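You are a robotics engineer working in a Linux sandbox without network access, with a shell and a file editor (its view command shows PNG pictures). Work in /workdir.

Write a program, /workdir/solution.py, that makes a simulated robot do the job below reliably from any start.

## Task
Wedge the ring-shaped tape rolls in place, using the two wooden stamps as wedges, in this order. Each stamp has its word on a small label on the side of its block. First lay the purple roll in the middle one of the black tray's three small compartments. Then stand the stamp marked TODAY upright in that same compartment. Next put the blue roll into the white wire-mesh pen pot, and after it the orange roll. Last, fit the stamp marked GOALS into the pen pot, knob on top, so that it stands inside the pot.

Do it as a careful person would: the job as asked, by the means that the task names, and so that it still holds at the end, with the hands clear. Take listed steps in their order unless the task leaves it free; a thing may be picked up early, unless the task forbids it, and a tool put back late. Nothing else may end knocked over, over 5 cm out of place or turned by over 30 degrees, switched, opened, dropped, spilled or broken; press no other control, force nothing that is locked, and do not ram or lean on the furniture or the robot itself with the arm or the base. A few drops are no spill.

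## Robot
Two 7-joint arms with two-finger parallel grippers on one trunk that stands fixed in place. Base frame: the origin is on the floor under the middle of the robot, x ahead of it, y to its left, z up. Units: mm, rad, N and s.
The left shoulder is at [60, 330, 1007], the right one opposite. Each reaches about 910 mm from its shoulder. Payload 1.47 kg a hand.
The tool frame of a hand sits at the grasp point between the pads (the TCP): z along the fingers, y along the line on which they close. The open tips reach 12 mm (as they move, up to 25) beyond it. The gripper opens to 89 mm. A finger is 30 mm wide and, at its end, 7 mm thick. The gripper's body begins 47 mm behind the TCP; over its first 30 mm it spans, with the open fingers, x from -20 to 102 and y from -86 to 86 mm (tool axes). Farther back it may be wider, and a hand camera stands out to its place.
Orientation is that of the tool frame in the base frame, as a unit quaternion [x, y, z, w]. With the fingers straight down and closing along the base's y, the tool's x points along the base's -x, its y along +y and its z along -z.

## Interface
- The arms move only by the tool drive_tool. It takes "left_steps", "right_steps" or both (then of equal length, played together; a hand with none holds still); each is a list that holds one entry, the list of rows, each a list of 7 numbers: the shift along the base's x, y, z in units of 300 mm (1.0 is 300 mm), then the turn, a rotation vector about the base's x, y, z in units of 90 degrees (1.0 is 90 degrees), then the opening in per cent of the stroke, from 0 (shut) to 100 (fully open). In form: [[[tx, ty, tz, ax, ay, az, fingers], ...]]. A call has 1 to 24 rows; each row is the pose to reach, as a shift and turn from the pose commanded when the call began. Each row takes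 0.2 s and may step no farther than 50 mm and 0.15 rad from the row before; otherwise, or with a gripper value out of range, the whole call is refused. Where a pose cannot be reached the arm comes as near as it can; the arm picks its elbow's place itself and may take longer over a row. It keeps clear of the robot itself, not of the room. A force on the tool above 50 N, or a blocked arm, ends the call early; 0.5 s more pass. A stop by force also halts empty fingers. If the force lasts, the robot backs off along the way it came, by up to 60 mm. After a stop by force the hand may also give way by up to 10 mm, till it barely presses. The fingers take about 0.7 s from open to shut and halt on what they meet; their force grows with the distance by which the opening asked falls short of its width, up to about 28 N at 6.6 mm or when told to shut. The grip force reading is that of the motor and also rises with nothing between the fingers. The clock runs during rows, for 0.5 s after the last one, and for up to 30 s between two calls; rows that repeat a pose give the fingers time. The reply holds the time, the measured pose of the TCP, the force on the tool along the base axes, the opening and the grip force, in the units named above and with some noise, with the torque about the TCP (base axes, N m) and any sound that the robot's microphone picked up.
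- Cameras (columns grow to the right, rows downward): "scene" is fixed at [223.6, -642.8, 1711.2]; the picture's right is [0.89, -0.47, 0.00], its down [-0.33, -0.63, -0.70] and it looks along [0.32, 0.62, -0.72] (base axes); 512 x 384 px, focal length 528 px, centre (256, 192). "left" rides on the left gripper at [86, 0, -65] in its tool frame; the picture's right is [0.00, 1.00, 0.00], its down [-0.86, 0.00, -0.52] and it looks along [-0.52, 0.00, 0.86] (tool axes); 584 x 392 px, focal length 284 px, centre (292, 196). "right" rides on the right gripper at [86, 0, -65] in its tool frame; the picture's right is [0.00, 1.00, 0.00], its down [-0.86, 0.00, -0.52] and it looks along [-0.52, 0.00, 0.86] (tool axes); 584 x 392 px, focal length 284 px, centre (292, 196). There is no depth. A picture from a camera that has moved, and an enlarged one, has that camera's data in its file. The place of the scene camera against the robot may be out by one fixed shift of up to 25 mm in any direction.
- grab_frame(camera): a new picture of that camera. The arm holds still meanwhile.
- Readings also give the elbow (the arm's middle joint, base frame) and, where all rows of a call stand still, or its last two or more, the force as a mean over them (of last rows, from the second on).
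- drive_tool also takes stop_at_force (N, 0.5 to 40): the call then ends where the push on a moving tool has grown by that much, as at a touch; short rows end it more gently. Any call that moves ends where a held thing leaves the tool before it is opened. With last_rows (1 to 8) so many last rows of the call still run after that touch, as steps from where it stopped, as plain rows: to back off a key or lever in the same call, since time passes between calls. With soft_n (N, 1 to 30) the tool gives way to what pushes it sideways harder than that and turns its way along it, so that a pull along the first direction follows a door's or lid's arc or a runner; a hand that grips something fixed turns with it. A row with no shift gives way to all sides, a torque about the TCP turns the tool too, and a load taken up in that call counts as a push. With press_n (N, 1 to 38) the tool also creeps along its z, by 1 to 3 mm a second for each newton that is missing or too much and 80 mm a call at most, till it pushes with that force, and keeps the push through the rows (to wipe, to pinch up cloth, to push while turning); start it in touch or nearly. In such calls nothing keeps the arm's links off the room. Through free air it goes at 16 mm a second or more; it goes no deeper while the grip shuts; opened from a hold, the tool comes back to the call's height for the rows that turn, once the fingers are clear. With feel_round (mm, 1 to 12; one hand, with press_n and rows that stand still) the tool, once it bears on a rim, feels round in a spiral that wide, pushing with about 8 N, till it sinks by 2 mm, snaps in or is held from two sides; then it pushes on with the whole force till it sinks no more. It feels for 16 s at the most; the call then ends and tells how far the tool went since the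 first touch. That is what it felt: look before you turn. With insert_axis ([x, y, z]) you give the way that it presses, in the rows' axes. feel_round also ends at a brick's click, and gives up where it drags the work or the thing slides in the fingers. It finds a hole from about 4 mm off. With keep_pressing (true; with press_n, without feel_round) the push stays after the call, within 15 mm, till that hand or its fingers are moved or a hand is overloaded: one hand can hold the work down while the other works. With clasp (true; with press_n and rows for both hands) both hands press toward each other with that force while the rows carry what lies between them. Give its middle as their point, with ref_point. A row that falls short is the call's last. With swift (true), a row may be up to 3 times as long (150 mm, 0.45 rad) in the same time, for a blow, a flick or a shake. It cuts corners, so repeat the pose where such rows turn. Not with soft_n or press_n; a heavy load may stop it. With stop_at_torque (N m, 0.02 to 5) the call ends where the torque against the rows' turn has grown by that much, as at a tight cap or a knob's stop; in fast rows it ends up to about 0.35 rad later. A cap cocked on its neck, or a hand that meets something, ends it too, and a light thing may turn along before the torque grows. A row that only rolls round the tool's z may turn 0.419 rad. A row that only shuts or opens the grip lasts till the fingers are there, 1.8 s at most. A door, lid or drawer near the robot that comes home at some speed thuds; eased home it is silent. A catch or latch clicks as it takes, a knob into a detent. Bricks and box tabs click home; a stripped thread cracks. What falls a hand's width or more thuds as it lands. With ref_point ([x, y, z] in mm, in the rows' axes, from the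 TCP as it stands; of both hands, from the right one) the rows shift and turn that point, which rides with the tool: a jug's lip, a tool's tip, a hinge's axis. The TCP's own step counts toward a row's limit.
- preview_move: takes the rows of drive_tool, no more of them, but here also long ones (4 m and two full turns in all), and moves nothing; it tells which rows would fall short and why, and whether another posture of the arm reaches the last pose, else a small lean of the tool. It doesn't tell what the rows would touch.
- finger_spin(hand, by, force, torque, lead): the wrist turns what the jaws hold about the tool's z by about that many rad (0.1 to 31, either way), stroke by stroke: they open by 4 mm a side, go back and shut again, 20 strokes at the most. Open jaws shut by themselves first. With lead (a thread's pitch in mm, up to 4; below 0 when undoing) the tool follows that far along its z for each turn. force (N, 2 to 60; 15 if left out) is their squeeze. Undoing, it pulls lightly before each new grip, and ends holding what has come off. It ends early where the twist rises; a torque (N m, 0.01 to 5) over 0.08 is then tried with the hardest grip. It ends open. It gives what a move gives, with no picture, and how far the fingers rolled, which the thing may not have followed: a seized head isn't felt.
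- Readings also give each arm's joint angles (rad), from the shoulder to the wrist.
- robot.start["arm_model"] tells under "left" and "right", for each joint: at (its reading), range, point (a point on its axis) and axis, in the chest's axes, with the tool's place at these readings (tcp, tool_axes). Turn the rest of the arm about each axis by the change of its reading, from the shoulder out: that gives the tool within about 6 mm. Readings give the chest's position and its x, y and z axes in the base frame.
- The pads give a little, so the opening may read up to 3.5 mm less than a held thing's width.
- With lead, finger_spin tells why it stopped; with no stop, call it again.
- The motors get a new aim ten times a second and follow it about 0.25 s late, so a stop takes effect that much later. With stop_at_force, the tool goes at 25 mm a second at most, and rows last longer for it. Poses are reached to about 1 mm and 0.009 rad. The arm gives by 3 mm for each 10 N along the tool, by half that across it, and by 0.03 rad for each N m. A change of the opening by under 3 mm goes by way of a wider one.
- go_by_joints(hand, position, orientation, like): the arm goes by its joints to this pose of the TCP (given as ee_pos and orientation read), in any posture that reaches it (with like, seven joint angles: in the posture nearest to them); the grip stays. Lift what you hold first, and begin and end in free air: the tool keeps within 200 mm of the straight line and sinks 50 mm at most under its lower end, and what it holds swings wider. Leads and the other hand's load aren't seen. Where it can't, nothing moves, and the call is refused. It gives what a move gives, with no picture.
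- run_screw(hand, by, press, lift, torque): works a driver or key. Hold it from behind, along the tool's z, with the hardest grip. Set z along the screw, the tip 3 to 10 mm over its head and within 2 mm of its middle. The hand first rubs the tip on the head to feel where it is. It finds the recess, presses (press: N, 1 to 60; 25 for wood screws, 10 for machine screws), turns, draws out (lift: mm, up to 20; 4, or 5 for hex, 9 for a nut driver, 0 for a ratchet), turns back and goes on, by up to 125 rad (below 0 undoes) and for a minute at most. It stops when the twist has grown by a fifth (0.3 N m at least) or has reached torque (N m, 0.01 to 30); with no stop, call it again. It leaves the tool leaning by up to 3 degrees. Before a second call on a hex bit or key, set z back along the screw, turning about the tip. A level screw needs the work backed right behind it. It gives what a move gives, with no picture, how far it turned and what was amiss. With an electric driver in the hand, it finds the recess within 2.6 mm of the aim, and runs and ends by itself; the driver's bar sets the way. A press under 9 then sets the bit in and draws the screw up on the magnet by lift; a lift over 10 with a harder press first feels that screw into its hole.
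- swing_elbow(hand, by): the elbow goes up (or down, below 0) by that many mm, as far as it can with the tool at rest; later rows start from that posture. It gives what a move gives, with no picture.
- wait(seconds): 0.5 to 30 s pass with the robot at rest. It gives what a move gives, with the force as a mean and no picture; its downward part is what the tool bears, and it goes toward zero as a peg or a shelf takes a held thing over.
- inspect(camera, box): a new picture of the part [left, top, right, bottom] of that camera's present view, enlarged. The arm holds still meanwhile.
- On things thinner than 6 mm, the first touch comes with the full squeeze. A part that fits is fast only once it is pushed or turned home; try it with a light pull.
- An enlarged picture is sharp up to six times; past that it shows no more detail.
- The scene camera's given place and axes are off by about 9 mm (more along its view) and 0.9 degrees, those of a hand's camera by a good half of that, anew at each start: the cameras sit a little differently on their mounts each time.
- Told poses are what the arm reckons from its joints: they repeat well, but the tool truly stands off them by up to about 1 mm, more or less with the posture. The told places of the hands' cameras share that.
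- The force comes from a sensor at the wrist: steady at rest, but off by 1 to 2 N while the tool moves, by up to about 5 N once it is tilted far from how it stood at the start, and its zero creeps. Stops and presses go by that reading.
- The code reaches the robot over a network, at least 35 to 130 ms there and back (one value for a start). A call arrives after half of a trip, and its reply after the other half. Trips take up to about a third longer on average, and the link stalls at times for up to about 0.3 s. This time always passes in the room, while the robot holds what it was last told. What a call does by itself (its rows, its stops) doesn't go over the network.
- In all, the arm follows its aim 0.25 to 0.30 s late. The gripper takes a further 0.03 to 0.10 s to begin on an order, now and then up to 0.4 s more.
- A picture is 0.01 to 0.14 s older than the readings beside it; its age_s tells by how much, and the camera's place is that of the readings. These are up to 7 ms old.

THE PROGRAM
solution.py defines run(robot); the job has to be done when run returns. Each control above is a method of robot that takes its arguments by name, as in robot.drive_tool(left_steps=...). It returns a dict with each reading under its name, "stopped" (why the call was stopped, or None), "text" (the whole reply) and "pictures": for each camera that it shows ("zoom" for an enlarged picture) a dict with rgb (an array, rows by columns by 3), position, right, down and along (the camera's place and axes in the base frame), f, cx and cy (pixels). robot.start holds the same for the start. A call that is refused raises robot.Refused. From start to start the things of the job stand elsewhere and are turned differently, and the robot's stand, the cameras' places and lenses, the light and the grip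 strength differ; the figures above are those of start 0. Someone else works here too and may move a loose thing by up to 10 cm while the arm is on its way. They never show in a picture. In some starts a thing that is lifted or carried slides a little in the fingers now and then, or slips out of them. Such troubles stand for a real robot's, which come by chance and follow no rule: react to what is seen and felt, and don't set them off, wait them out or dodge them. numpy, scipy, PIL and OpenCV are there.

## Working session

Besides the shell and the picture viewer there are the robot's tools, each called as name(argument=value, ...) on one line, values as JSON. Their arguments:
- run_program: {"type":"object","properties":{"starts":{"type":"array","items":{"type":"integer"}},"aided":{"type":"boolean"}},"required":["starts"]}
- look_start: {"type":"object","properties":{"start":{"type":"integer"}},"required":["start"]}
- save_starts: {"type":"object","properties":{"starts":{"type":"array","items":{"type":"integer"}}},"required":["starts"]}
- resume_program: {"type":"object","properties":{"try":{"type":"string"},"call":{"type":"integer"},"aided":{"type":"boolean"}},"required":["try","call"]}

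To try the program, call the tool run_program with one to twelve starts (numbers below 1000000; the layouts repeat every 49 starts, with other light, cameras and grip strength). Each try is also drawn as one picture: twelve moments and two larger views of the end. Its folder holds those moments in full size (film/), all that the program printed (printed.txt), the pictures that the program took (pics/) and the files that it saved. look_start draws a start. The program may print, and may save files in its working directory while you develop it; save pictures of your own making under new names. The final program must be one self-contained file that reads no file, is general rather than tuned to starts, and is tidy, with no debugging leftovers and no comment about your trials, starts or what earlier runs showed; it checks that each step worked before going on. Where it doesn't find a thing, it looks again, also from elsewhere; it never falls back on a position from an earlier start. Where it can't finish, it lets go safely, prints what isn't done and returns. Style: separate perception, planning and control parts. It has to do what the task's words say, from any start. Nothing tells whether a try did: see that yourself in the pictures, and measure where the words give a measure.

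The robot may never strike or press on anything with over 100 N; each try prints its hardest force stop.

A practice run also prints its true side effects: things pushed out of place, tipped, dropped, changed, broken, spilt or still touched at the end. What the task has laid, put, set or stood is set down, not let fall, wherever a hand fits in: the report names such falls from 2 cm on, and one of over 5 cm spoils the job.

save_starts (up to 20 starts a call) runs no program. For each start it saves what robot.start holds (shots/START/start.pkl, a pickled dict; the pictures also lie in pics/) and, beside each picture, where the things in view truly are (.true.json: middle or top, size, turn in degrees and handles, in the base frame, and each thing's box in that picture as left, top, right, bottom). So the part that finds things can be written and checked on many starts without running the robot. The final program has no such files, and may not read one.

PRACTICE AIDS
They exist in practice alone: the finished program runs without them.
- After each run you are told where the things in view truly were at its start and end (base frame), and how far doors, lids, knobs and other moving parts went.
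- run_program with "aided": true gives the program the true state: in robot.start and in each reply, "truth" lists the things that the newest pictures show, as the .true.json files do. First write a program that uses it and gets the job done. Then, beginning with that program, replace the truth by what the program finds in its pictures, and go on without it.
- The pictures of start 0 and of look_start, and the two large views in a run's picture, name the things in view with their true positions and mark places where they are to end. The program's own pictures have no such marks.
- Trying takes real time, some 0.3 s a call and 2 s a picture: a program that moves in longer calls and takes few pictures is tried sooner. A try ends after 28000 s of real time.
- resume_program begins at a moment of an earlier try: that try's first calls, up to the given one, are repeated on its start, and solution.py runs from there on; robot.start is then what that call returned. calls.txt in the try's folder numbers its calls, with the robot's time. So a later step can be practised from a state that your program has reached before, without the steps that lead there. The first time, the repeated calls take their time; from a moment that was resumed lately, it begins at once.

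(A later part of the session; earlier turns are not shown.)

```bash
cd /workdir && cat dev/p6_control.py
```

```text
# ======================================================================================
# Control: one arm
# ======================================================================================

class Trouble(Exception):
    """Something went otherwise than planned; a new look and a new plan may mend it."""


class Hopeless(Exception):
    """The job can't be finished."""


class Arm:
    """One arm with its gripper, its camera and what it holds."""

    def __init__(self, robot, hand):
        self.robot, self.hand = robot, hand
        self.model = ArmModel(robot.start, hand)
        self.order = FULL_OPENING                    # the opening last asked for
        self.held, self.load = None, None            # name of the held thing; the thing in the tool frame
        self.width = 0.0                             # its width between the pads
        self.steady = self.sure = True               # whether it was taken upright; whether its pose is borne out
        self.parked = False
        self.note(robot.start)
        self.camera = Camera(robot.start["pictures"][hand], self.pose)

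    def note(self, reply):
        axes = Rotation.from_quat(reply[self.hand + "_orientation"]).as_matrix()
        self.pose = pose(reply[self.hand + "_ee_pos"], axes)
        self.opening, self.angles = float(reply[self.hand + "_grip_width"]), np.array(reply[self.hand + "_joint angles"])
        if self.held and self.is_empty():
            raise Trouble(f"the {self.held} thing slipped out")
        return reply

    def is_empty(self):
        return self.opening < 5.0

    def is_flipped(self):
        """Whether the arm has drifted into another kind of posture than the plans reckon with."""
        return self.angles[5] < -0.1 or abs(self.angles[4]) > 2.6 or abs(self.angles[0]) > 2.4

    def carried(self):
        return [self.held] if self.held else []

    def points(self):
        """Points on the hand and its load, in the tool frame; an unsteady load may swing between the pads."""
        points = [hand_points(self.opening)]
        if self.held:
            points += [(np.vstack(self.load.solids()) - self.load.middle) @ turn([0.0, swing, 0.0]) + self.load.middle
                       for swing in np.radians(np.arange(0, 360, 360 if self.steady and self.sure else 30))]
        return np.vstack(points)

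    def is_at(self, target, slack=2.5):
        twist = twist_between(self.pose, target)
        return np.linalg.norm(twist[:3]) + 60.0 * np.linalg.norm(twist[3:]) < slack

    def look(self):
        picture = self.robot.grab_frame(camera=self.hand)["pictures"][self.hand]
        return View(picture, self.camera, self.pose, self.opening)

    def look_closely(self, pixel, zoom):
        half = self.camera.size / zoom / 2
        middle = np.clip(pixel, half, self.camera.size - half)
        box = [int(round(value)) for value in (*(middle - half), *(middle + half))]
        picture = self.robot.inspect(camera=self.hand, box=box)["pictures"]["zoom"]
        return View(picture, self.camera, self.pose, self.opening)

    def rows_through(self, waypoints, stride):
        """Poses along the waypoints, from the present one on, each within one row of the last."""
        rows = [self.pose]
        for waypoint in waypoints:
            start, twist = rows[-1], twist_between(rows[-1], waypoint)
            count = max(np.linalg.norm(twist[:3]) / stride, np.linalg.norm(twist[3:]) / 0.12)
            if count > 0.02 or waypoint is waypoints[-1]:
                count = max(int(np.ceil(count)), 1)
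                rows += [moved(start, twist * (index + 1) / count) for index in range(count)]
        return rows[1:]

    def drive(self, poses, **options):
        twists = [twist_between(self.pose, row) / np.repeat([300.0, np.pi / 2], 3) for row in poses]
        rows = [[*map(float, twist), min(100.0, 100.0 * self.order / FULL_OPENING)] for twist in twists]
        self.parked = False
        return self.note(self.robot.drive_tool(**{self.hand + "_steps": [rows]}, **options))

    def follow(self, waypoints, stride=40.0, **options):
        """Move through the waypoints; tell whether the last one was reached without a stop."""
        rows = self.rows_through(list(waypoints), stride)
        for first in range(0, len(rows), 23):
            part = rows[first:first + 23]
            if self.drive(part, **options)["stopped"] or not self.is_at(part[-1], 5.0):
                return False
        return True

    def feel_toward(self, target, stride=4.0):
        """Move slowly to a pose; tell whether it was reached without meeting anything."""
        for _ in range(4):
            before = self.pose
            if self.follow([target], stride, stop_at_force=3.0):
                return True
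            if self.is_at(before, 2.0):
                break
        return False

    def jump(self, target, angles=None):
        """Go to a pose through free air, by default into the posture that the plans reckon with."""
        angles = self.model.solve(target[None])[0][0] if angles is None else angles
        quaternion = Rotation.from_matrix(target[:3, :3]).as_quat()
        self.parked = False
        try:
            self.note(self.robot.go_by_joints(hand=self.hand, position=target[:3, 3].tolist(),
                                              orientation=quaternion.tolist(), like=angles.tolist()))
        except self.robot.Refused:
            return False
        return self.is_at(target, 8.0)

    def straighten_wrist(self):
        angles = self.angles * [1, 1, 1, 1, 1, 0, 1]
        tool = self.model.forward(angles[None])[0][0]
        return tool[2, 3] > self.pose[2, 3] - 50.0 and self.jump(pose(tool[:, 3], tool[:, :3]), angles)

    def set_opening(self, opening):
        self.order = opening
        self.drive([self.pose] * 2)

    def mirrored(self, position, yaw, lean):
        """A pose that is given for the left hand, for this hand."""
        side = 1.0 if self.hand == "left" else -1.0
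        return pose(np.multiply(position, (1.0, side, 1.0)), hand_axes(side * yaw, lean))


# ======================================================================================
# Control: looking, taking and setting down
# ======================================================================================

# Position, yaw and lean of the left hand; the right hand's are their mirror images.
PARKING = ((270, 470, 1080), 30, 0)
SURVEYS = ((((450, 450, 1040), 0, 30), ((700, 400, 1080), 0, 40), ((700, 60, 1080), -20, 40),
            ((470, 60, 1040), -20, 30), ((500, 100, 1040), -100, 5), ((520, 330, 1040), 90, 5)),
           (((330, 520, 1040), 40, 25), ((600, 560, 1060), 20, 35), ((640, 230, 1060), -10, 45),
            ((380, 200, 1040), -20, 25)))


class Worker:
    """The skills of the robot.  One arm works at a time, while the other is parked."""

    def __init__(self, robot):
        self.arms = [Arm(robot, hand) for hand in HANDS]
        self.scene = Scene()

    def park(self, arm):
        """Take an arm out of the way, and into its usual posture."""
        if not arm.parked:
            place = arm.mirrored(*PARKING)
            if self.scene.desk and arm.pose[2, 3] < 1030.0:
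                arm.follow(plan_route(self.scene, arm, place, headroom=60.0))
            if arm.is_flipped() or not arm.is_at(place, 8.0):
                if not arm.jump(place) and arm.straighten_wrist():
                    arm.jump(place)
            arm.parked = True

    def travel(self, arm, target, wary_of=()):
        """Bring an arm to a pose over everything on the desk; where it is held up, it tries a higher way."""
        for other in self.arms:
            if other is not arm:
                self.park(other)
        if arm.is_flipped() and not arm.held:
            self.park(arm)
        for headroom in (24.0, 60.0, 110.0):
            if arm.follow(plan_route(self.scene, arm, target, wary_of, headroom)):
                return
            if arm.is_flipped() or not arm.held:
                self.park(arm)
        self.scene.setbacks.append(target)
        raise Trouble("the arm does not get there")

    def survey(self, stations):
        views = []
        for arm in self.arms:
            self.park(arm)
        for arm in self.arms[::-1]:
            for station in stations:
                arm.jump(arm.mirrored(*station))
                views.append(arm.look())
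            self.park(arm)
        return views

    def explore(self):
        """Find everything, from more places if need be."""
        views = []
        for stations in SURVEYS:
            views += self.survey(stations)
            self.scene.take_in(views)
            if not self.scene.missing():
                return
        if "tray" in self.scene.missing():
            raise Hopeless("the tray was not found")
        for name in self.scene.missing():
            self.scene.things[name] = Thing(Scene.KINDS[name], self.scene.things["tray"].pose)
            self.recover(name)

    def look(self, arm):
        """A view from where the arm is; it also tells how a held thing now lies in the fingers."""
        view = arm.look()
        if arm.held:
            thing = self.scene.things[arm.held]
            thing.pose, sureness = fit_held(Thing(thing.kind, view.tool @ arm.load.pose), view)
            arm.load.pose, arm.sure = inverse(view.tool) @ thing.pose, sureness > (0.35 if arm.steady else 0.44)
            view.clear[view.silhouette(thing) > 0] = 0
        return view

    def viewpoint(self, point, directions, ranges, ignoring=()):
        """The cost, arm and tool pose of the best view of a point; an arm that holds something keeps the work."""
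        options = []
        for arm in [arm for arm in self.arms if arm.held] or self.arms:
            cost, tool = plan_viewpoint(self.scene, arm, point, directions, ranges, ignoring)
            options.append((cost + 0.5 * arm.parked, arm, tool))
        return min(options, key=lambda option: option[0])

    def view_from(self, point, directions, ranges, ignoring=()):
        """A list with a view of the point from one of these directions, empty if none is in reach."""
        cost, arm, tool = self.viewpoint(point, directions, ranges, ignoring)
        if not np.isfinite(cost):
            return []
        self.travel(arm, tool)
        return [self.look(arm)]

    def look_around(self, point, ranges):
        """Up to three views of a point from directions well apart; into the pot they have to be steep."""
        elevations, most_alike = ((82, 76, 70), 0.975) if self.scene.in_pot(point) else ((62, 74, 50), 0.74)
        views = []
        for _ in range(3):
            directions = [direction for direction in sight_lines(range(-180, 180, 30), elevations)
                          if all(direction @ unit(view.eye - point) < most_alike for view in views)]
            views += self.view_from(point, directions, ranges, list(self.scene.things))
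        return views

    def search_rounds(self, places):
        """Views and the rectangle to search in them: around these places at first, then all over the desk."""
        for place in places:
            point = np.r_[place[:2], self.scene.desk.height]
            yield self.look_around(point, (350.0, 270.0)), square_around(place, 200.0)
        for stations in () if any(arm.held for arm in self.arms) else SURVEYS:
            yield self.survey(stations), DESK_AREA

    def recover(self, name, places=()):
        """Find a thing that is not where it was thought to be; a doubtful find gets a closer look."""
        best = SEEN, None
        for arm in self.arms:
            arm.order = arm.order if arm.held else FULL_OPENING
        for views, area in self.search_rounds([self.scene.things[name].middle, *places]):
            for container in self.scene.contents:
                if container != name and views_of(self.scene.things[container], views):
                    self.scene.track(container, views)
            for sureness, thing in self.scene.search(name, views, area)[:2]:
                found = [(sureness, thing)]
                if HINT < sureness < CERTAIN:
                    closer = self.look_around(thing.middle, (260.0,))
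                    found = self.scene.search(name, closer, square_around(thing.middle, 60.0))
                best = max([best, *found], key=lambda entry: entry[0])
                if best[0] >= PLAIN:
                    return self.scene.relocate(name, best[1])
        if best[1] is None:
            raise Hopeless(f"lost sight of the {name} thing")
        self.scene.relocate(name, best[1])

    def is_found_elsewhere(self, name):
        before = self.scene.things[name].middle
        self.recover(name)
        return np.linalg.norm(self.scene.things[name].middle - before) > 3.0

    def read_stamps(self):
        """Settle which stamp is which by reading a label."""
        for elevations in ((45, 35, 55), (30, 62)):
            sides = list(itertools.product(sorted(self.scene.unread), (-1, 1)))
            while sides:
                options = [(*self.label_viewpoint(name, side, elevations), name, side) for name, side in sides]
                cost, arm, tool, name, side = min(options, key=lambda option: option[0])
                sides.remove((name, side))
                if not np.isfinite(cost):
                    break
                self.travel(arm, tool)
                view = self.look(arm)
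                if not self.scene.track(name, [view]):
                    self.recover(name)
                    raise Trouble("a stamp was not in its place")
                frame = label_frame(self.scene.things[name], side)
                if (view.eye - frame[:3, 3]) @ frame[:3, 1] < 0:
                    word = read_label(arm.look_closely(view.project(frame[:3, 3]), 5.0), frame)
                    if word:
                        return self.scene.name_stamp(name, word)
        if not self.scene.stamps_told_apart:
            raise Trouble("no label could be read")

    def label_viewpoint(self, name, side, elevations):
        frame = label_frame(self.scene.things[name], side)
        directions = sight_lines(heading(-frame[:, 1]) + np.array([0, -22, 22, -44, 44]), elevations)
        return self.viewpoint(frame[:3, 3], directions, (200.0, 280.0), [name])

    def take(self, name, plan):
        """Grip a thing as planned, following it if it turns out to lie a little elsewhere."""
        thing, arm, tool = self.scene.things[name], plan.arm, plan.tool
        planned, flesh, lift = thing.middle, apply(thing.pose, thing.shape.flesh), UP * approach_lift(thing)
        arm.order = plan.width + plan.play
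        self.travel(arm, shifted(tool, lift))
        for _ in range(3):
            before, seen = thing.middle, self.scene.track(name, [self.look(arm)])
            if not seen:
                self.recover(name)
            if np.linalg.norm(thing.middle - planned) > 8.0 or thing.gaps(flesh).max() > 8.0:
                raise Trouble(f"the {name} thing was moved")
            tool, arm.order = shifted(tool, thing.middle - before), plan.width + plan.play
            if not seen:
                self.travel(arm, shifted(tool, lift))
            if arm.is_at(shifted(tool, lift)) or not seen:
                break
            arm.follow([shifted(tool, lift)], 10.0)
        if arm.feel_toward(tool, 5.0):
            arm.set_opening(0.0)
        if arm.order > 0.0 or not -4.0 < arm.opening - plan.width < 3.0:
            arm.set_opening(plan.width + plan.play)
            arm.follow([shifted(tool, lift)], 10.0)
            self.scene.setbacks.append(tool)
            self.recover(name)
            raise Trouble(f"the grip on the {name} thing failed")
        guise = min(thing.guises(), key=lambda frame: np.linalg.norm(turn_between(frame @ plan.grasp, tool)))
        arm.held, arm.width, arm.load = name, plan.width, Thing(thing.kind, inverse(arm.pose) @ guise)
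        arm.load.pose[1, 3] = (inverse(tool) @ guise)[1, 3]       # the fingers centre it
        arm.steady = tilt(guise) < 30.0
        arm.follow([shifted(tool, UP * 24.0)], 8.0)
        self.look(arm)

    def drag(self, arm, name, start, end):
        """Slide a roll along with the shut fingers, and see where it has ended."""
        arm.order = 0.0
        self.travel(arm, shifted(start, UP * 40.0))
        arm.feel_toward(start)
        arm.feel_toward(shifted(end, UP * (arm.pose[2, 3] - end[2, 3])), 3.0)
        arm.follow([shifted(arm.pose, UP * 50.0)], 8.0)
        self.recover(name)

    def line_up(self, arm, goal):
        """Hold the thing just above its goal, as checked by eye; return its target pose there."""
        choice, looked, seen_from_aside = None, False, False
        for _ in range(8):
            grasp = inverse(arm.load.pose)
            (costs,), targets = placing_costs(self.scene, arm, arm.held, goal, grasp[None], arm.width)
            if not (arm.sure and np.isfinite(costs).any()):
                return None
            if choice is None or costs[choice] > costs.min() + 1.5:
                choice = costs.argmin()
            entry = goal.entry(targets[choice]) @ grasp
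            if looked and arm.is_at(entry, 4.0):
                return targets[choice]
            if arm.is_at(entry, 10.0):
                arm.follow([entry], 5.0)
            else:
                self.travel(arm, entry, [goal.container])
            view = self.look(arm)
            looked = not goal.container or self.scene.track(goal.container, [view]) or seen_from_aside
            if not looked:
                self.recover(goal.container)
                seen_from_aside = True
        return None

    def lower(self, arm, goal, target):
        """Lower the held thing to its target; tell whether it got there."""
        tool, entry = target @ inverse(arm.load.pose), arm.pose
        arrived = all(arm.feel_toward(stage, 3.0) for stage in plan_way_in(arm, goal, target))
        if arrived and not goal.by_touch:
            arrived = arm.feel_toward(tool, 3.0)
        elif arrived:
            if arm.feel_toward(shifted(tool, UP * 4.0)):
                shove = goal.shove(target)
                if shove.any() and arm.feel_toward(shifted(tool, UP * 2.0), 2.0):
                    arm.feel_toward(shifted(tool, UP * 2.0 + shove), 2.0)
                arm.feel_toward(shifted(tool, [*(arm.pose - tool)[:2, 3], -3.5]), 1.2)
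            arrived = arm.pose[2, 3] - tool[2, 3] < goal.leeway
        if not arrived:
            self.scene.setbacks.append(tool)
            arm.follow([shifted(arm.pose, UP * (entry[2, 3] - arm.pose[2, 3]))], 8.0)
        return arrived

    def let_go(self, arm):
        """Open the fingers a little and rise clear of the thing."""
        thing = self.scene.things[arm.held]
        thing.pose, arm.held = arm.pose @ arm.load.pose, None
        arm.set_opening(max(arm.opening, arm.width) + RELEASE_PLAY)
        arm.follow(arm.model.within_reach(shifted(arm.pose, UP * 50.0)[None]), 6.0)
        arm.order = FULL_OPENING

    def set_down(self, arm, goal):
        """Bring the held thing to its goal and let go; tell whether that was done."""
        for _ in range(3):
            target = self.line_up(arm, goal)
            if target is None:
                break
            if self.lower(arm, goal, target):
                self.let_go(arm)
                return True
        return False

    def put_aside(self, arm):
        """Set the held thing down on a free spot: upright if that can be done, else by touch just as it hangs."""
        name, spots = arm.held, free_spots(self.scene, [arm], arm.held, 3)
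        if not any(self.set_down(arm, OnDesk(self.scene, arm.load.kind, spot)) for spot in spots):
            for spot in spots[:1]:
                axes = hand_axes(heading(spot[:3, 3] - arm.model.shoulder), 10.0)
                arm.follow(plan_route(self.scene, arm, pose(spot[:3, 3] + UP * 110.0, axes)))
            arm.feel_toward(shifted(arm.pose, UP * (self.scene.desk.height - arm.pose[2, 3])))
            self.let_go(arm)
            self.recover(name)

    def free_hands(self):
        """Set down whatever is still held, and find whatever has slipped out."""
        for arm in self.arms:
            if arm.held and arm.is_empty():
                name, arm.held = arm.held, None
                thing = self.scene.things[name]
                last_seen, thing.pose = thing.middle, pose((*arm.pose[:2, 3], self.scene.desk.height))
                pot = self.scene.things["pot"]
                self.recover(name, [pot.middle] * (distance(pot.pose, arm.pose) < 200.0) + [last_seen])
            elif arm.held:
                self.put_aside(arm)


# ======================================================================================
# Control: the job
# ======================================================================================

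STEPS = (("purple", RollInCell, "lay the purple roll in the tray's middle small compartment"),
         ("TODAY", StampInCell, "stand the TODAY stamp in that compartment"),
         ("blue", RollInPot, "put the blue roll into the pen pot"),
         ("orange", RollInPot, "put the orange roll into the pen pot"),
         ("GOALS", StampInPot, "fit the GOALS stamp into the pen pot"))


class Job(Worker):
    """The steps of the job, each checked by eye and tried again where it failed."""

    def __init__(self, robot):
        super().__init__(robot)
        self.undone = [text for _, _, text in STEPS]

    def work(self):
        self.explore()
        for name, kind_of_goal, text in STEPS:
            self.do_step(name, kind_of_goal(self.scene))
            self.undone.remove(text)
        self.review()

    def review(self):
        """See that the first stamp still stands in its compartment, and put it back if it does not."""
        name, kind_of_goal, text = STEPS[1]
        self.undone.append(text)
        self.scene.contents["tray"].remove(name)
        self.inspect(name, kind_of_goal(self.scene))
        self.do_step(name, kind_of_goal(self.scene))
        self.undone.remove(text)

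    def do_step(self, name, goal):
        reason = ""
        for _ in range(16):
            try:
                self.free_hands()
                if not goal.is_met(self.scene.things[name]):
                    self.transfer(name, goal)
                if goal.is_met(self.scene.things[name]):
                    return self.scene.contents[goal.container].append(name)
            except Trouble as trouble:
                reason = str(trouble)
        raise Hopeless(reason)

    def transfer(self, name, goal):
        """Take a thing to its goal or one stage nearer, and see where it has ended."""
        if name in self.scene.unread and tilt(self.scene.things[name].pose) < 10.0:
            self.read_stamps()
        plan = plan_transfer(self.scene, self.arms, name, goal)
        if plan.arm is None:
            drag = plan_drag(self.scene, self.arms, name)
            if drag:
                self.drag(drag[0], name, *drag[1:])
            elif not (self.is_found_elsewhere(name) or self.is_found_elsewhere(goal.container)):
                raise Hopeless(f"the {name} thing or its place is out of reach")
            return
        self.take(name, plan)
        if not plan.arm.steady:
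            self.scene.setbacks.append(plan.tool)        # should it end as it lay, another grip is to be tried
        if not self.set_down(plan.arm, plan.goal):
            raise Trouble(f"the {name} thing did not go into its place")
        self.inspect(name, plan.goal)

    def inspect(self, name, goal):
        """See where a thing that was let go has come to rest."""
        thing, container = self.scene.things[name], goal.container
        if tilt(thing.pose) > 30.0:
            return self.recover(name)
        floor = goal.frame()[2, 3] + (goal.pile() if isinstance(goal, RollInPot) else 0.0)
        thing.pose[2, 3] = floor if isinstance(thing.shape, Roll) else thing.pose[2, 3]
        views = []
        for azimuth in (180.0, 0.0):
            directions = sight_lines(azimuth + np.array([0, -60, 60, -120, 120]), (84, 76, 66, 55))
            views += self.view_from(thing.middle, directions, (260.0, 210.0), [name, container])
            if container and not self.scene.track(container, views):
                continue
            if self.scene.track(name, views, LOOSE):
                thing.pose = self.scene.settled(thing).pose
                return
        self.recover(name)

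    def finish(self):
        """Leave nothing in the fingers, and the hands clear of everything."""
        for arm in self.arms:
            try:
                self.free_hands()
                self.park(arm)
            except (Trouble, Hopeless) as trouble:
                print("The", arm.hand, "hand is not clear:", trouble)


def run(robot):
    job = Job(robot)
    try:
        job.work()
    except (Hopeless, Trouble, robot.Refused) as reason:
        print("Stopped:", reason)
    job.finish()
    for text in job.undone:
        print("Not done:", text)
```

```bash
cd /workdir && awk '$1+0>=215 && $1+0<=310' runs/024_start67/log.txt | cut -c1-230 | head -90
```

```text
 216.0 c112     . drive l 9  [621.9 257.8 926.6 y0 l0 r0] w 46.0 F [0.1, 0.1, 0.3] q -0.7 0.6 1.1 1.7 -0.6 1.2 0.5  
 216.0 c112   > inspect orange RollInPot
 218.0 c113     . drive l 5  [537.1 263.2 945.0 y-7 l20 r-0] w 88.7 F [-0.4, 0.1, 0.0] q -1.8 0.3 2.0 2.4 -0.6 0.6 0.4  
 218.0 c114     VIEW 34
 218.0 c114     = track pot (V) -> True [622.4 257.0 749.4 y-0.0 t0.0] s0.75 ERR [-0.6 -0.  -0.4] 
 218.0 c114     = track orange (V) [30.  30.   3.   0.1  0.1  0.5] -> True [622.4 256.9 766.7 y0.4 t0.3] s0.83 ERR [ 0.4 -0.  -2.3] 
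 218.0 c114 > do_step GOALS StampInPot
 218.0 c114   = plan_transfer S (left,right) GOALS StampInPot -> T(5.9 right w31+15 [417.7 -428.7 815.3 y-72 l28 r0] StampInPot)  cpu 1.6
 218.0 c114   > take GOALS T(5.9 right w31+15 [417.7 -428.7 815.3 y-72 l28 r0] StampInPot)
 224.9 c115     . drive l 22  [269.8 470.1 1080.4 y30 l0 r0] w 88.7 F [-0.1, 0.0, -0.1] q -2.6 1.1 2.6 2.3 -0.5 1.8 0.6  
 229.2 c116     . go_by l   [269.8 469.5 1079.9 y30 l-0 r-0] w 88.7 F [-0.1, 0.1, 0.2] q -0.6 -0.8 -0.0 2.4 -0.0 1.6 -0.1  
 232.8 c117     . drive r 14  [417.3 -428.8 860.2 y-72 l28 r0] w 46.0 F [0.4, 0.2, -0.5] q -1.2 -0.6 1.2 2.8 0.1 0.5 1.1  
 232.8 c118     VIEW 35
 232.8 c118     = track GOALS (V) -> True [418.9 -431.3 749.4 y62.2 t0.0] s0.76 ERR [-0.1 -0.3 -0.6] yaw -0.8 
 235.3 c119     . drive r 9 f [418.7 -428.5 815.7 y-72 l28 r0] w 46.0 F [0.5, 0.1, -0.7] q -1.4 -0.5 1.5 2.8 0.1 0.3 1.2  
 236.5 c120     . drive r 2  [418.5 -428.6 815.4 y-72 l28 r0] w 30.4 F [0.1, -0.1, -0.5] q -1.4 -0.5 1.5 2.8 0.1 0.3 1.2  
 237.7 c121     . drive r 3  [418.4 -428.1 839.4 y-72 l28 r0] w 30.4 F [0.8, 0.1, -1.1] q -1.3 -0.5 1.3 2.8 0.1 0.4 1.2  
 237.7 c122     VIEW 36
 237.7 c122     = fit_held stamp[419.1 -430.7 773.4 y62.2 t0.0] V -> ([419.1 -430.7 773.4 y62.2 t0.0],0.78) s0.78 d[0. 0. 0. 0. 0. 0.] ERR [ 0.1  0.3 -0.6] yaw -0.8 
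 237.7 c122   > line_up right StampInPot
 244.2 c123     . drive r 23  [766.8 -9.2 839.1 y15 l28 r0] w 30.4 F [0.7, 0.1, -1.0] q -2.4 -1.0 2.7 1.2 0.5 0.6 -0.0  
 247.3 c124     . drive r 13  [619.8 254.2 926.8 y46 l28 r-0] w 30.4 F [0.8, -0.2, -0.8] q -2.1 -1.1 2.7 0.8 0.5 0.9 -0.2  
 247.3 c125     VIEW 37
 247.3 c125     = fit_held stamp[621.5 256.2 860.8 y-180.0 t0.2] V -> ([619.9 253.7 865.3 y179.5 t1.8],0.71) s0.71 d[-2.2 -0.1 -6.2 -0.8  1.8  0.2] ERR [0.9 0.  2.2] yaw -1.5 cpu 5.9
 247.3 c125     = track pot (V) -> True [622.7 257.0 749.4 y-0.0 t0.0] s0.64 ERR [-0.3 -0.  -0.4] 
 247.3 c125   > put_aside right
 247.3 c125     > line_up right OnDesk
 258.8 c126       . drive r 23  [666.7 -216.0 957.7 y60 l26 r-1] w 30.4 F [0.5, 0.0, -1.5] q -2.5 -0.4 2.4 1.7 0.8 1.0 -1.4  
 260.5 c127       . drive r 5  [671.9 -238.1 838.0 y61 l26 r-0] w 30.4 F [0.5, 0.3, -0.8] q -2.5 -0.6 2.5 1.8 1.1 0.9 -1.7  
 260.5 c128       VIEW 38
 260.5 c128       = fit_held stamp[671.3 -240.1 776.5 y-165.1 t0.5] V -> ([670.9 -239.5 778.2 y-164.7 t1.1],0.79) s0.79 d[ 0.2 -0.5 -1.8  0.3  0.9 -0.3] ERR [1.4 2.  4.2] yaw -0.7 
 260.5 c128     < line_up  -> [670.0 -240.0 749.4 y-165.0 t0.0]  
 260.5 c128     > lower right OnDesk [670.0 -240.0 749.4 y-165.0 t0.0]
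 262.6 c129       . drive r 3 f [671.6 -237.1 831.3 y61 l25 r-1] w 30.4 F [0.7, 0.0, -1.2] q -2.5 -0.6 2.5 1.8 1.1 0.9 -1.7  
 263.6 c130       . drive r 2 f [671.5 -237.9 826.6 y61 l25 r-0] w 30.4 F [0.5, -0.2, -1.0] q -2.5 -0.7 2.5 1.8 1.1 0.9 -1.7  
 265.0 c131       . drive r 4 f [672.5 -237.5 814.9 y60 l26 r-0] w 30.4 F [0.8, 1.0, 1.6] q -2.5 -0.7 2.5 1.8 1.1 0.9 -1.7  
 266.4 c132       . drive r 8 f [672.3 -238.4 814.0 y60 l26 r-0] w 30.4 F [1.2, -0.3, -0.3] q -2.5 -0.7 2.5 1.8 1.1 0.9 -1.7 STOP stopped in row 4 (right hand): the force on the tool changed by as much as was asked; the  
 266.4 c132     < lower  -> True  
 266.4 c132     > let_go right
 267.6 c133       . drive r 2  [672.5 -238.2 814.0 y60 l25 r-1] w 34.8 F [1.0, -0.3, -0.8] q -2.5 -0.7 2.5 1.8 1.1 0.9 -1.7  
 270.0 c134       . drive r 9  [671.6 -237.7 864.2 y60 l25 r-1] w 34.8 F [0.8, -0.2, -1.0] q -2.5 -0.6 2.4 1.8 1.0 0.9 -1.6  
 270.0 c134   = plan_transfer S (left,right) GOALS StampInPot -> T(5.6 right w31+15 [669.1 -243.0 820.1 y60 l28 r0] StampInPot)  cpu 1.5
 270.0 c134   > take GOALS T(5.6 right w31+15 [669.1 -243.0 820.1 y60 l28 r0] StampInPot)
 276.9 c135     . drive r 23  [298.2 -454.9 1060.9 y-22 l3 r-0] w 45.6 F [1.2, 0.4, -1.2] q -2.6 1.0 2.6 2.4 -0.5 1.6 0.5  
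 278.0 c136     . drive r 3  [269.4 -470.0 1079.3 y-30 l-0 r-0] w 45.6 F [0.6, 0.1, -1.1] q -2.6 1.0 2.6 2.3 -0.5 1.8 0.6  
 282.2 c137     . go_by r   [270.0 -469.7 1080.3 y-30 l-0 r0] w 45.6 F [0.5, -0.1, -1.1] q -0.6 -0.8 -0.0 2.4 -0.0 1.6 -0.0  
 287.6 c138     . drive r 23  [669.1 -243.1 895.9 y60 l28 r0] w 45.6 F [0.6, -0.4, 0.0] q -0.1 0.4 0.1 1.8 0.6 0.7 -1.4  
 288.5 c139     . drive r 1  [669.0 -243.5 863.7 y60 l28 r0] w 45.6 F [0.6, -0.4, -1.1] q -0.1 0.5 0.1 1.9 0.6 0.7 -1.5  
 288.5 c140     VIEW 39
 288.5 c140     = track GOALS (V) -> True [669.8 -241.7 754.2 y-164.0 t0.4] s0.71 ERR [0.5 1.2 4.2] yaw 1.0 
 291.0 c141     . drive r 9 f [668.0 -243.4 819.8 y60 l28 r0] w 45.6 F [0.6, -0.4, -0.7] q -0.1 0.5 0.2 1.9 0.7 0.6 -1.5  
 292.2 c142     . drive r 2  [668.2 -243.4 820.2 y60 l28 r0] w 30.4 F [0.7, -0.5, -0.7] q -0.1 0.5 0.2 1.9 0.7 0.6 -1.5  
 293.4 c143     . drive r 3  [667.6 -244.7 843.6 y60 l28 r0] w 30.4 F [0.9, -0.7, -1.6] q -0.1 0.5 0.1 1.9 0.6 0.6 -1.5  
 293.4 c144     VIEW 40
 293.4 c144     = fit_held stamp[669.0 -242.9 777.6 y-164.0 t0.4] V -> ([668.5 -243.8 773.3 y-164.7 t0.3],0.75) s0.75 d[-2.7 -0.   3.5 -0.4 -0.3  0.6] ERR [ 0.3  0.3 -0.7] yaw 0.3 
 293.4 c144   > line_up right StampInPot
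 299.5 c145     . drive r 22  [622.6 255.5 929.6 y44 l28 r0] w 30.4 F [0.5, -0.3, -1.1] q 0.9 1.0 -0.1 0.8 0.1 0.9 0.0  
 299.5 c146     VIEW 41
 299.5 c146     = fit_held stamp[623.4 256.1 859.3 y179.9 t0.3] V -> ([622.1 252.2 860.7 y-179.9 t1.7],0.75) s0.75 d[-2.9  0.2 -3.1 -1.3  0.4 -0.9] ERR [ 0.2 -1.   0.7] yaw 1.1 
 299.5 c146     = track pot (V) -> True [623.0 257.0 749.4 y-0.0 t0.0] s0.60 ERR [-0.   0.  -0.4] 
 299.5 c146   > put_aside right
 299.5 c146     > line_up right OnDesk
 305.2 c147       . drive r 23  [678.8 -217.1 878.7 y-27 l28 r-1] w 30.4 F [0.0, 0.0, -0.3] q 0.9 0.5 -0.8 1.9 0.1 0.4 0.7  
 306.3 c148       . drive r 2  [672.3 -242.5 844.5 y-31 l28 r-2] w 0.0 F [0.8, -0.2, -0.6] q 0.9 0.6 -0.8 2.0 0.1 0.4 0.7  
 306.3 c148       !! Trouble the GOALS thing slipped out
 306.3 c148   > recover GOALS ([620.7 253.4 921.5])
 309.3 c149     . drive r 9  [532.8 -269.2 996.5 y-22 l20 r-0] w 88.7 F [0.8, 0.2, -0.5] q 1.2 -0.4 -1.0 2.2 -0.6 0.9 1.0  
 309.3 c150     VIEW 42
```

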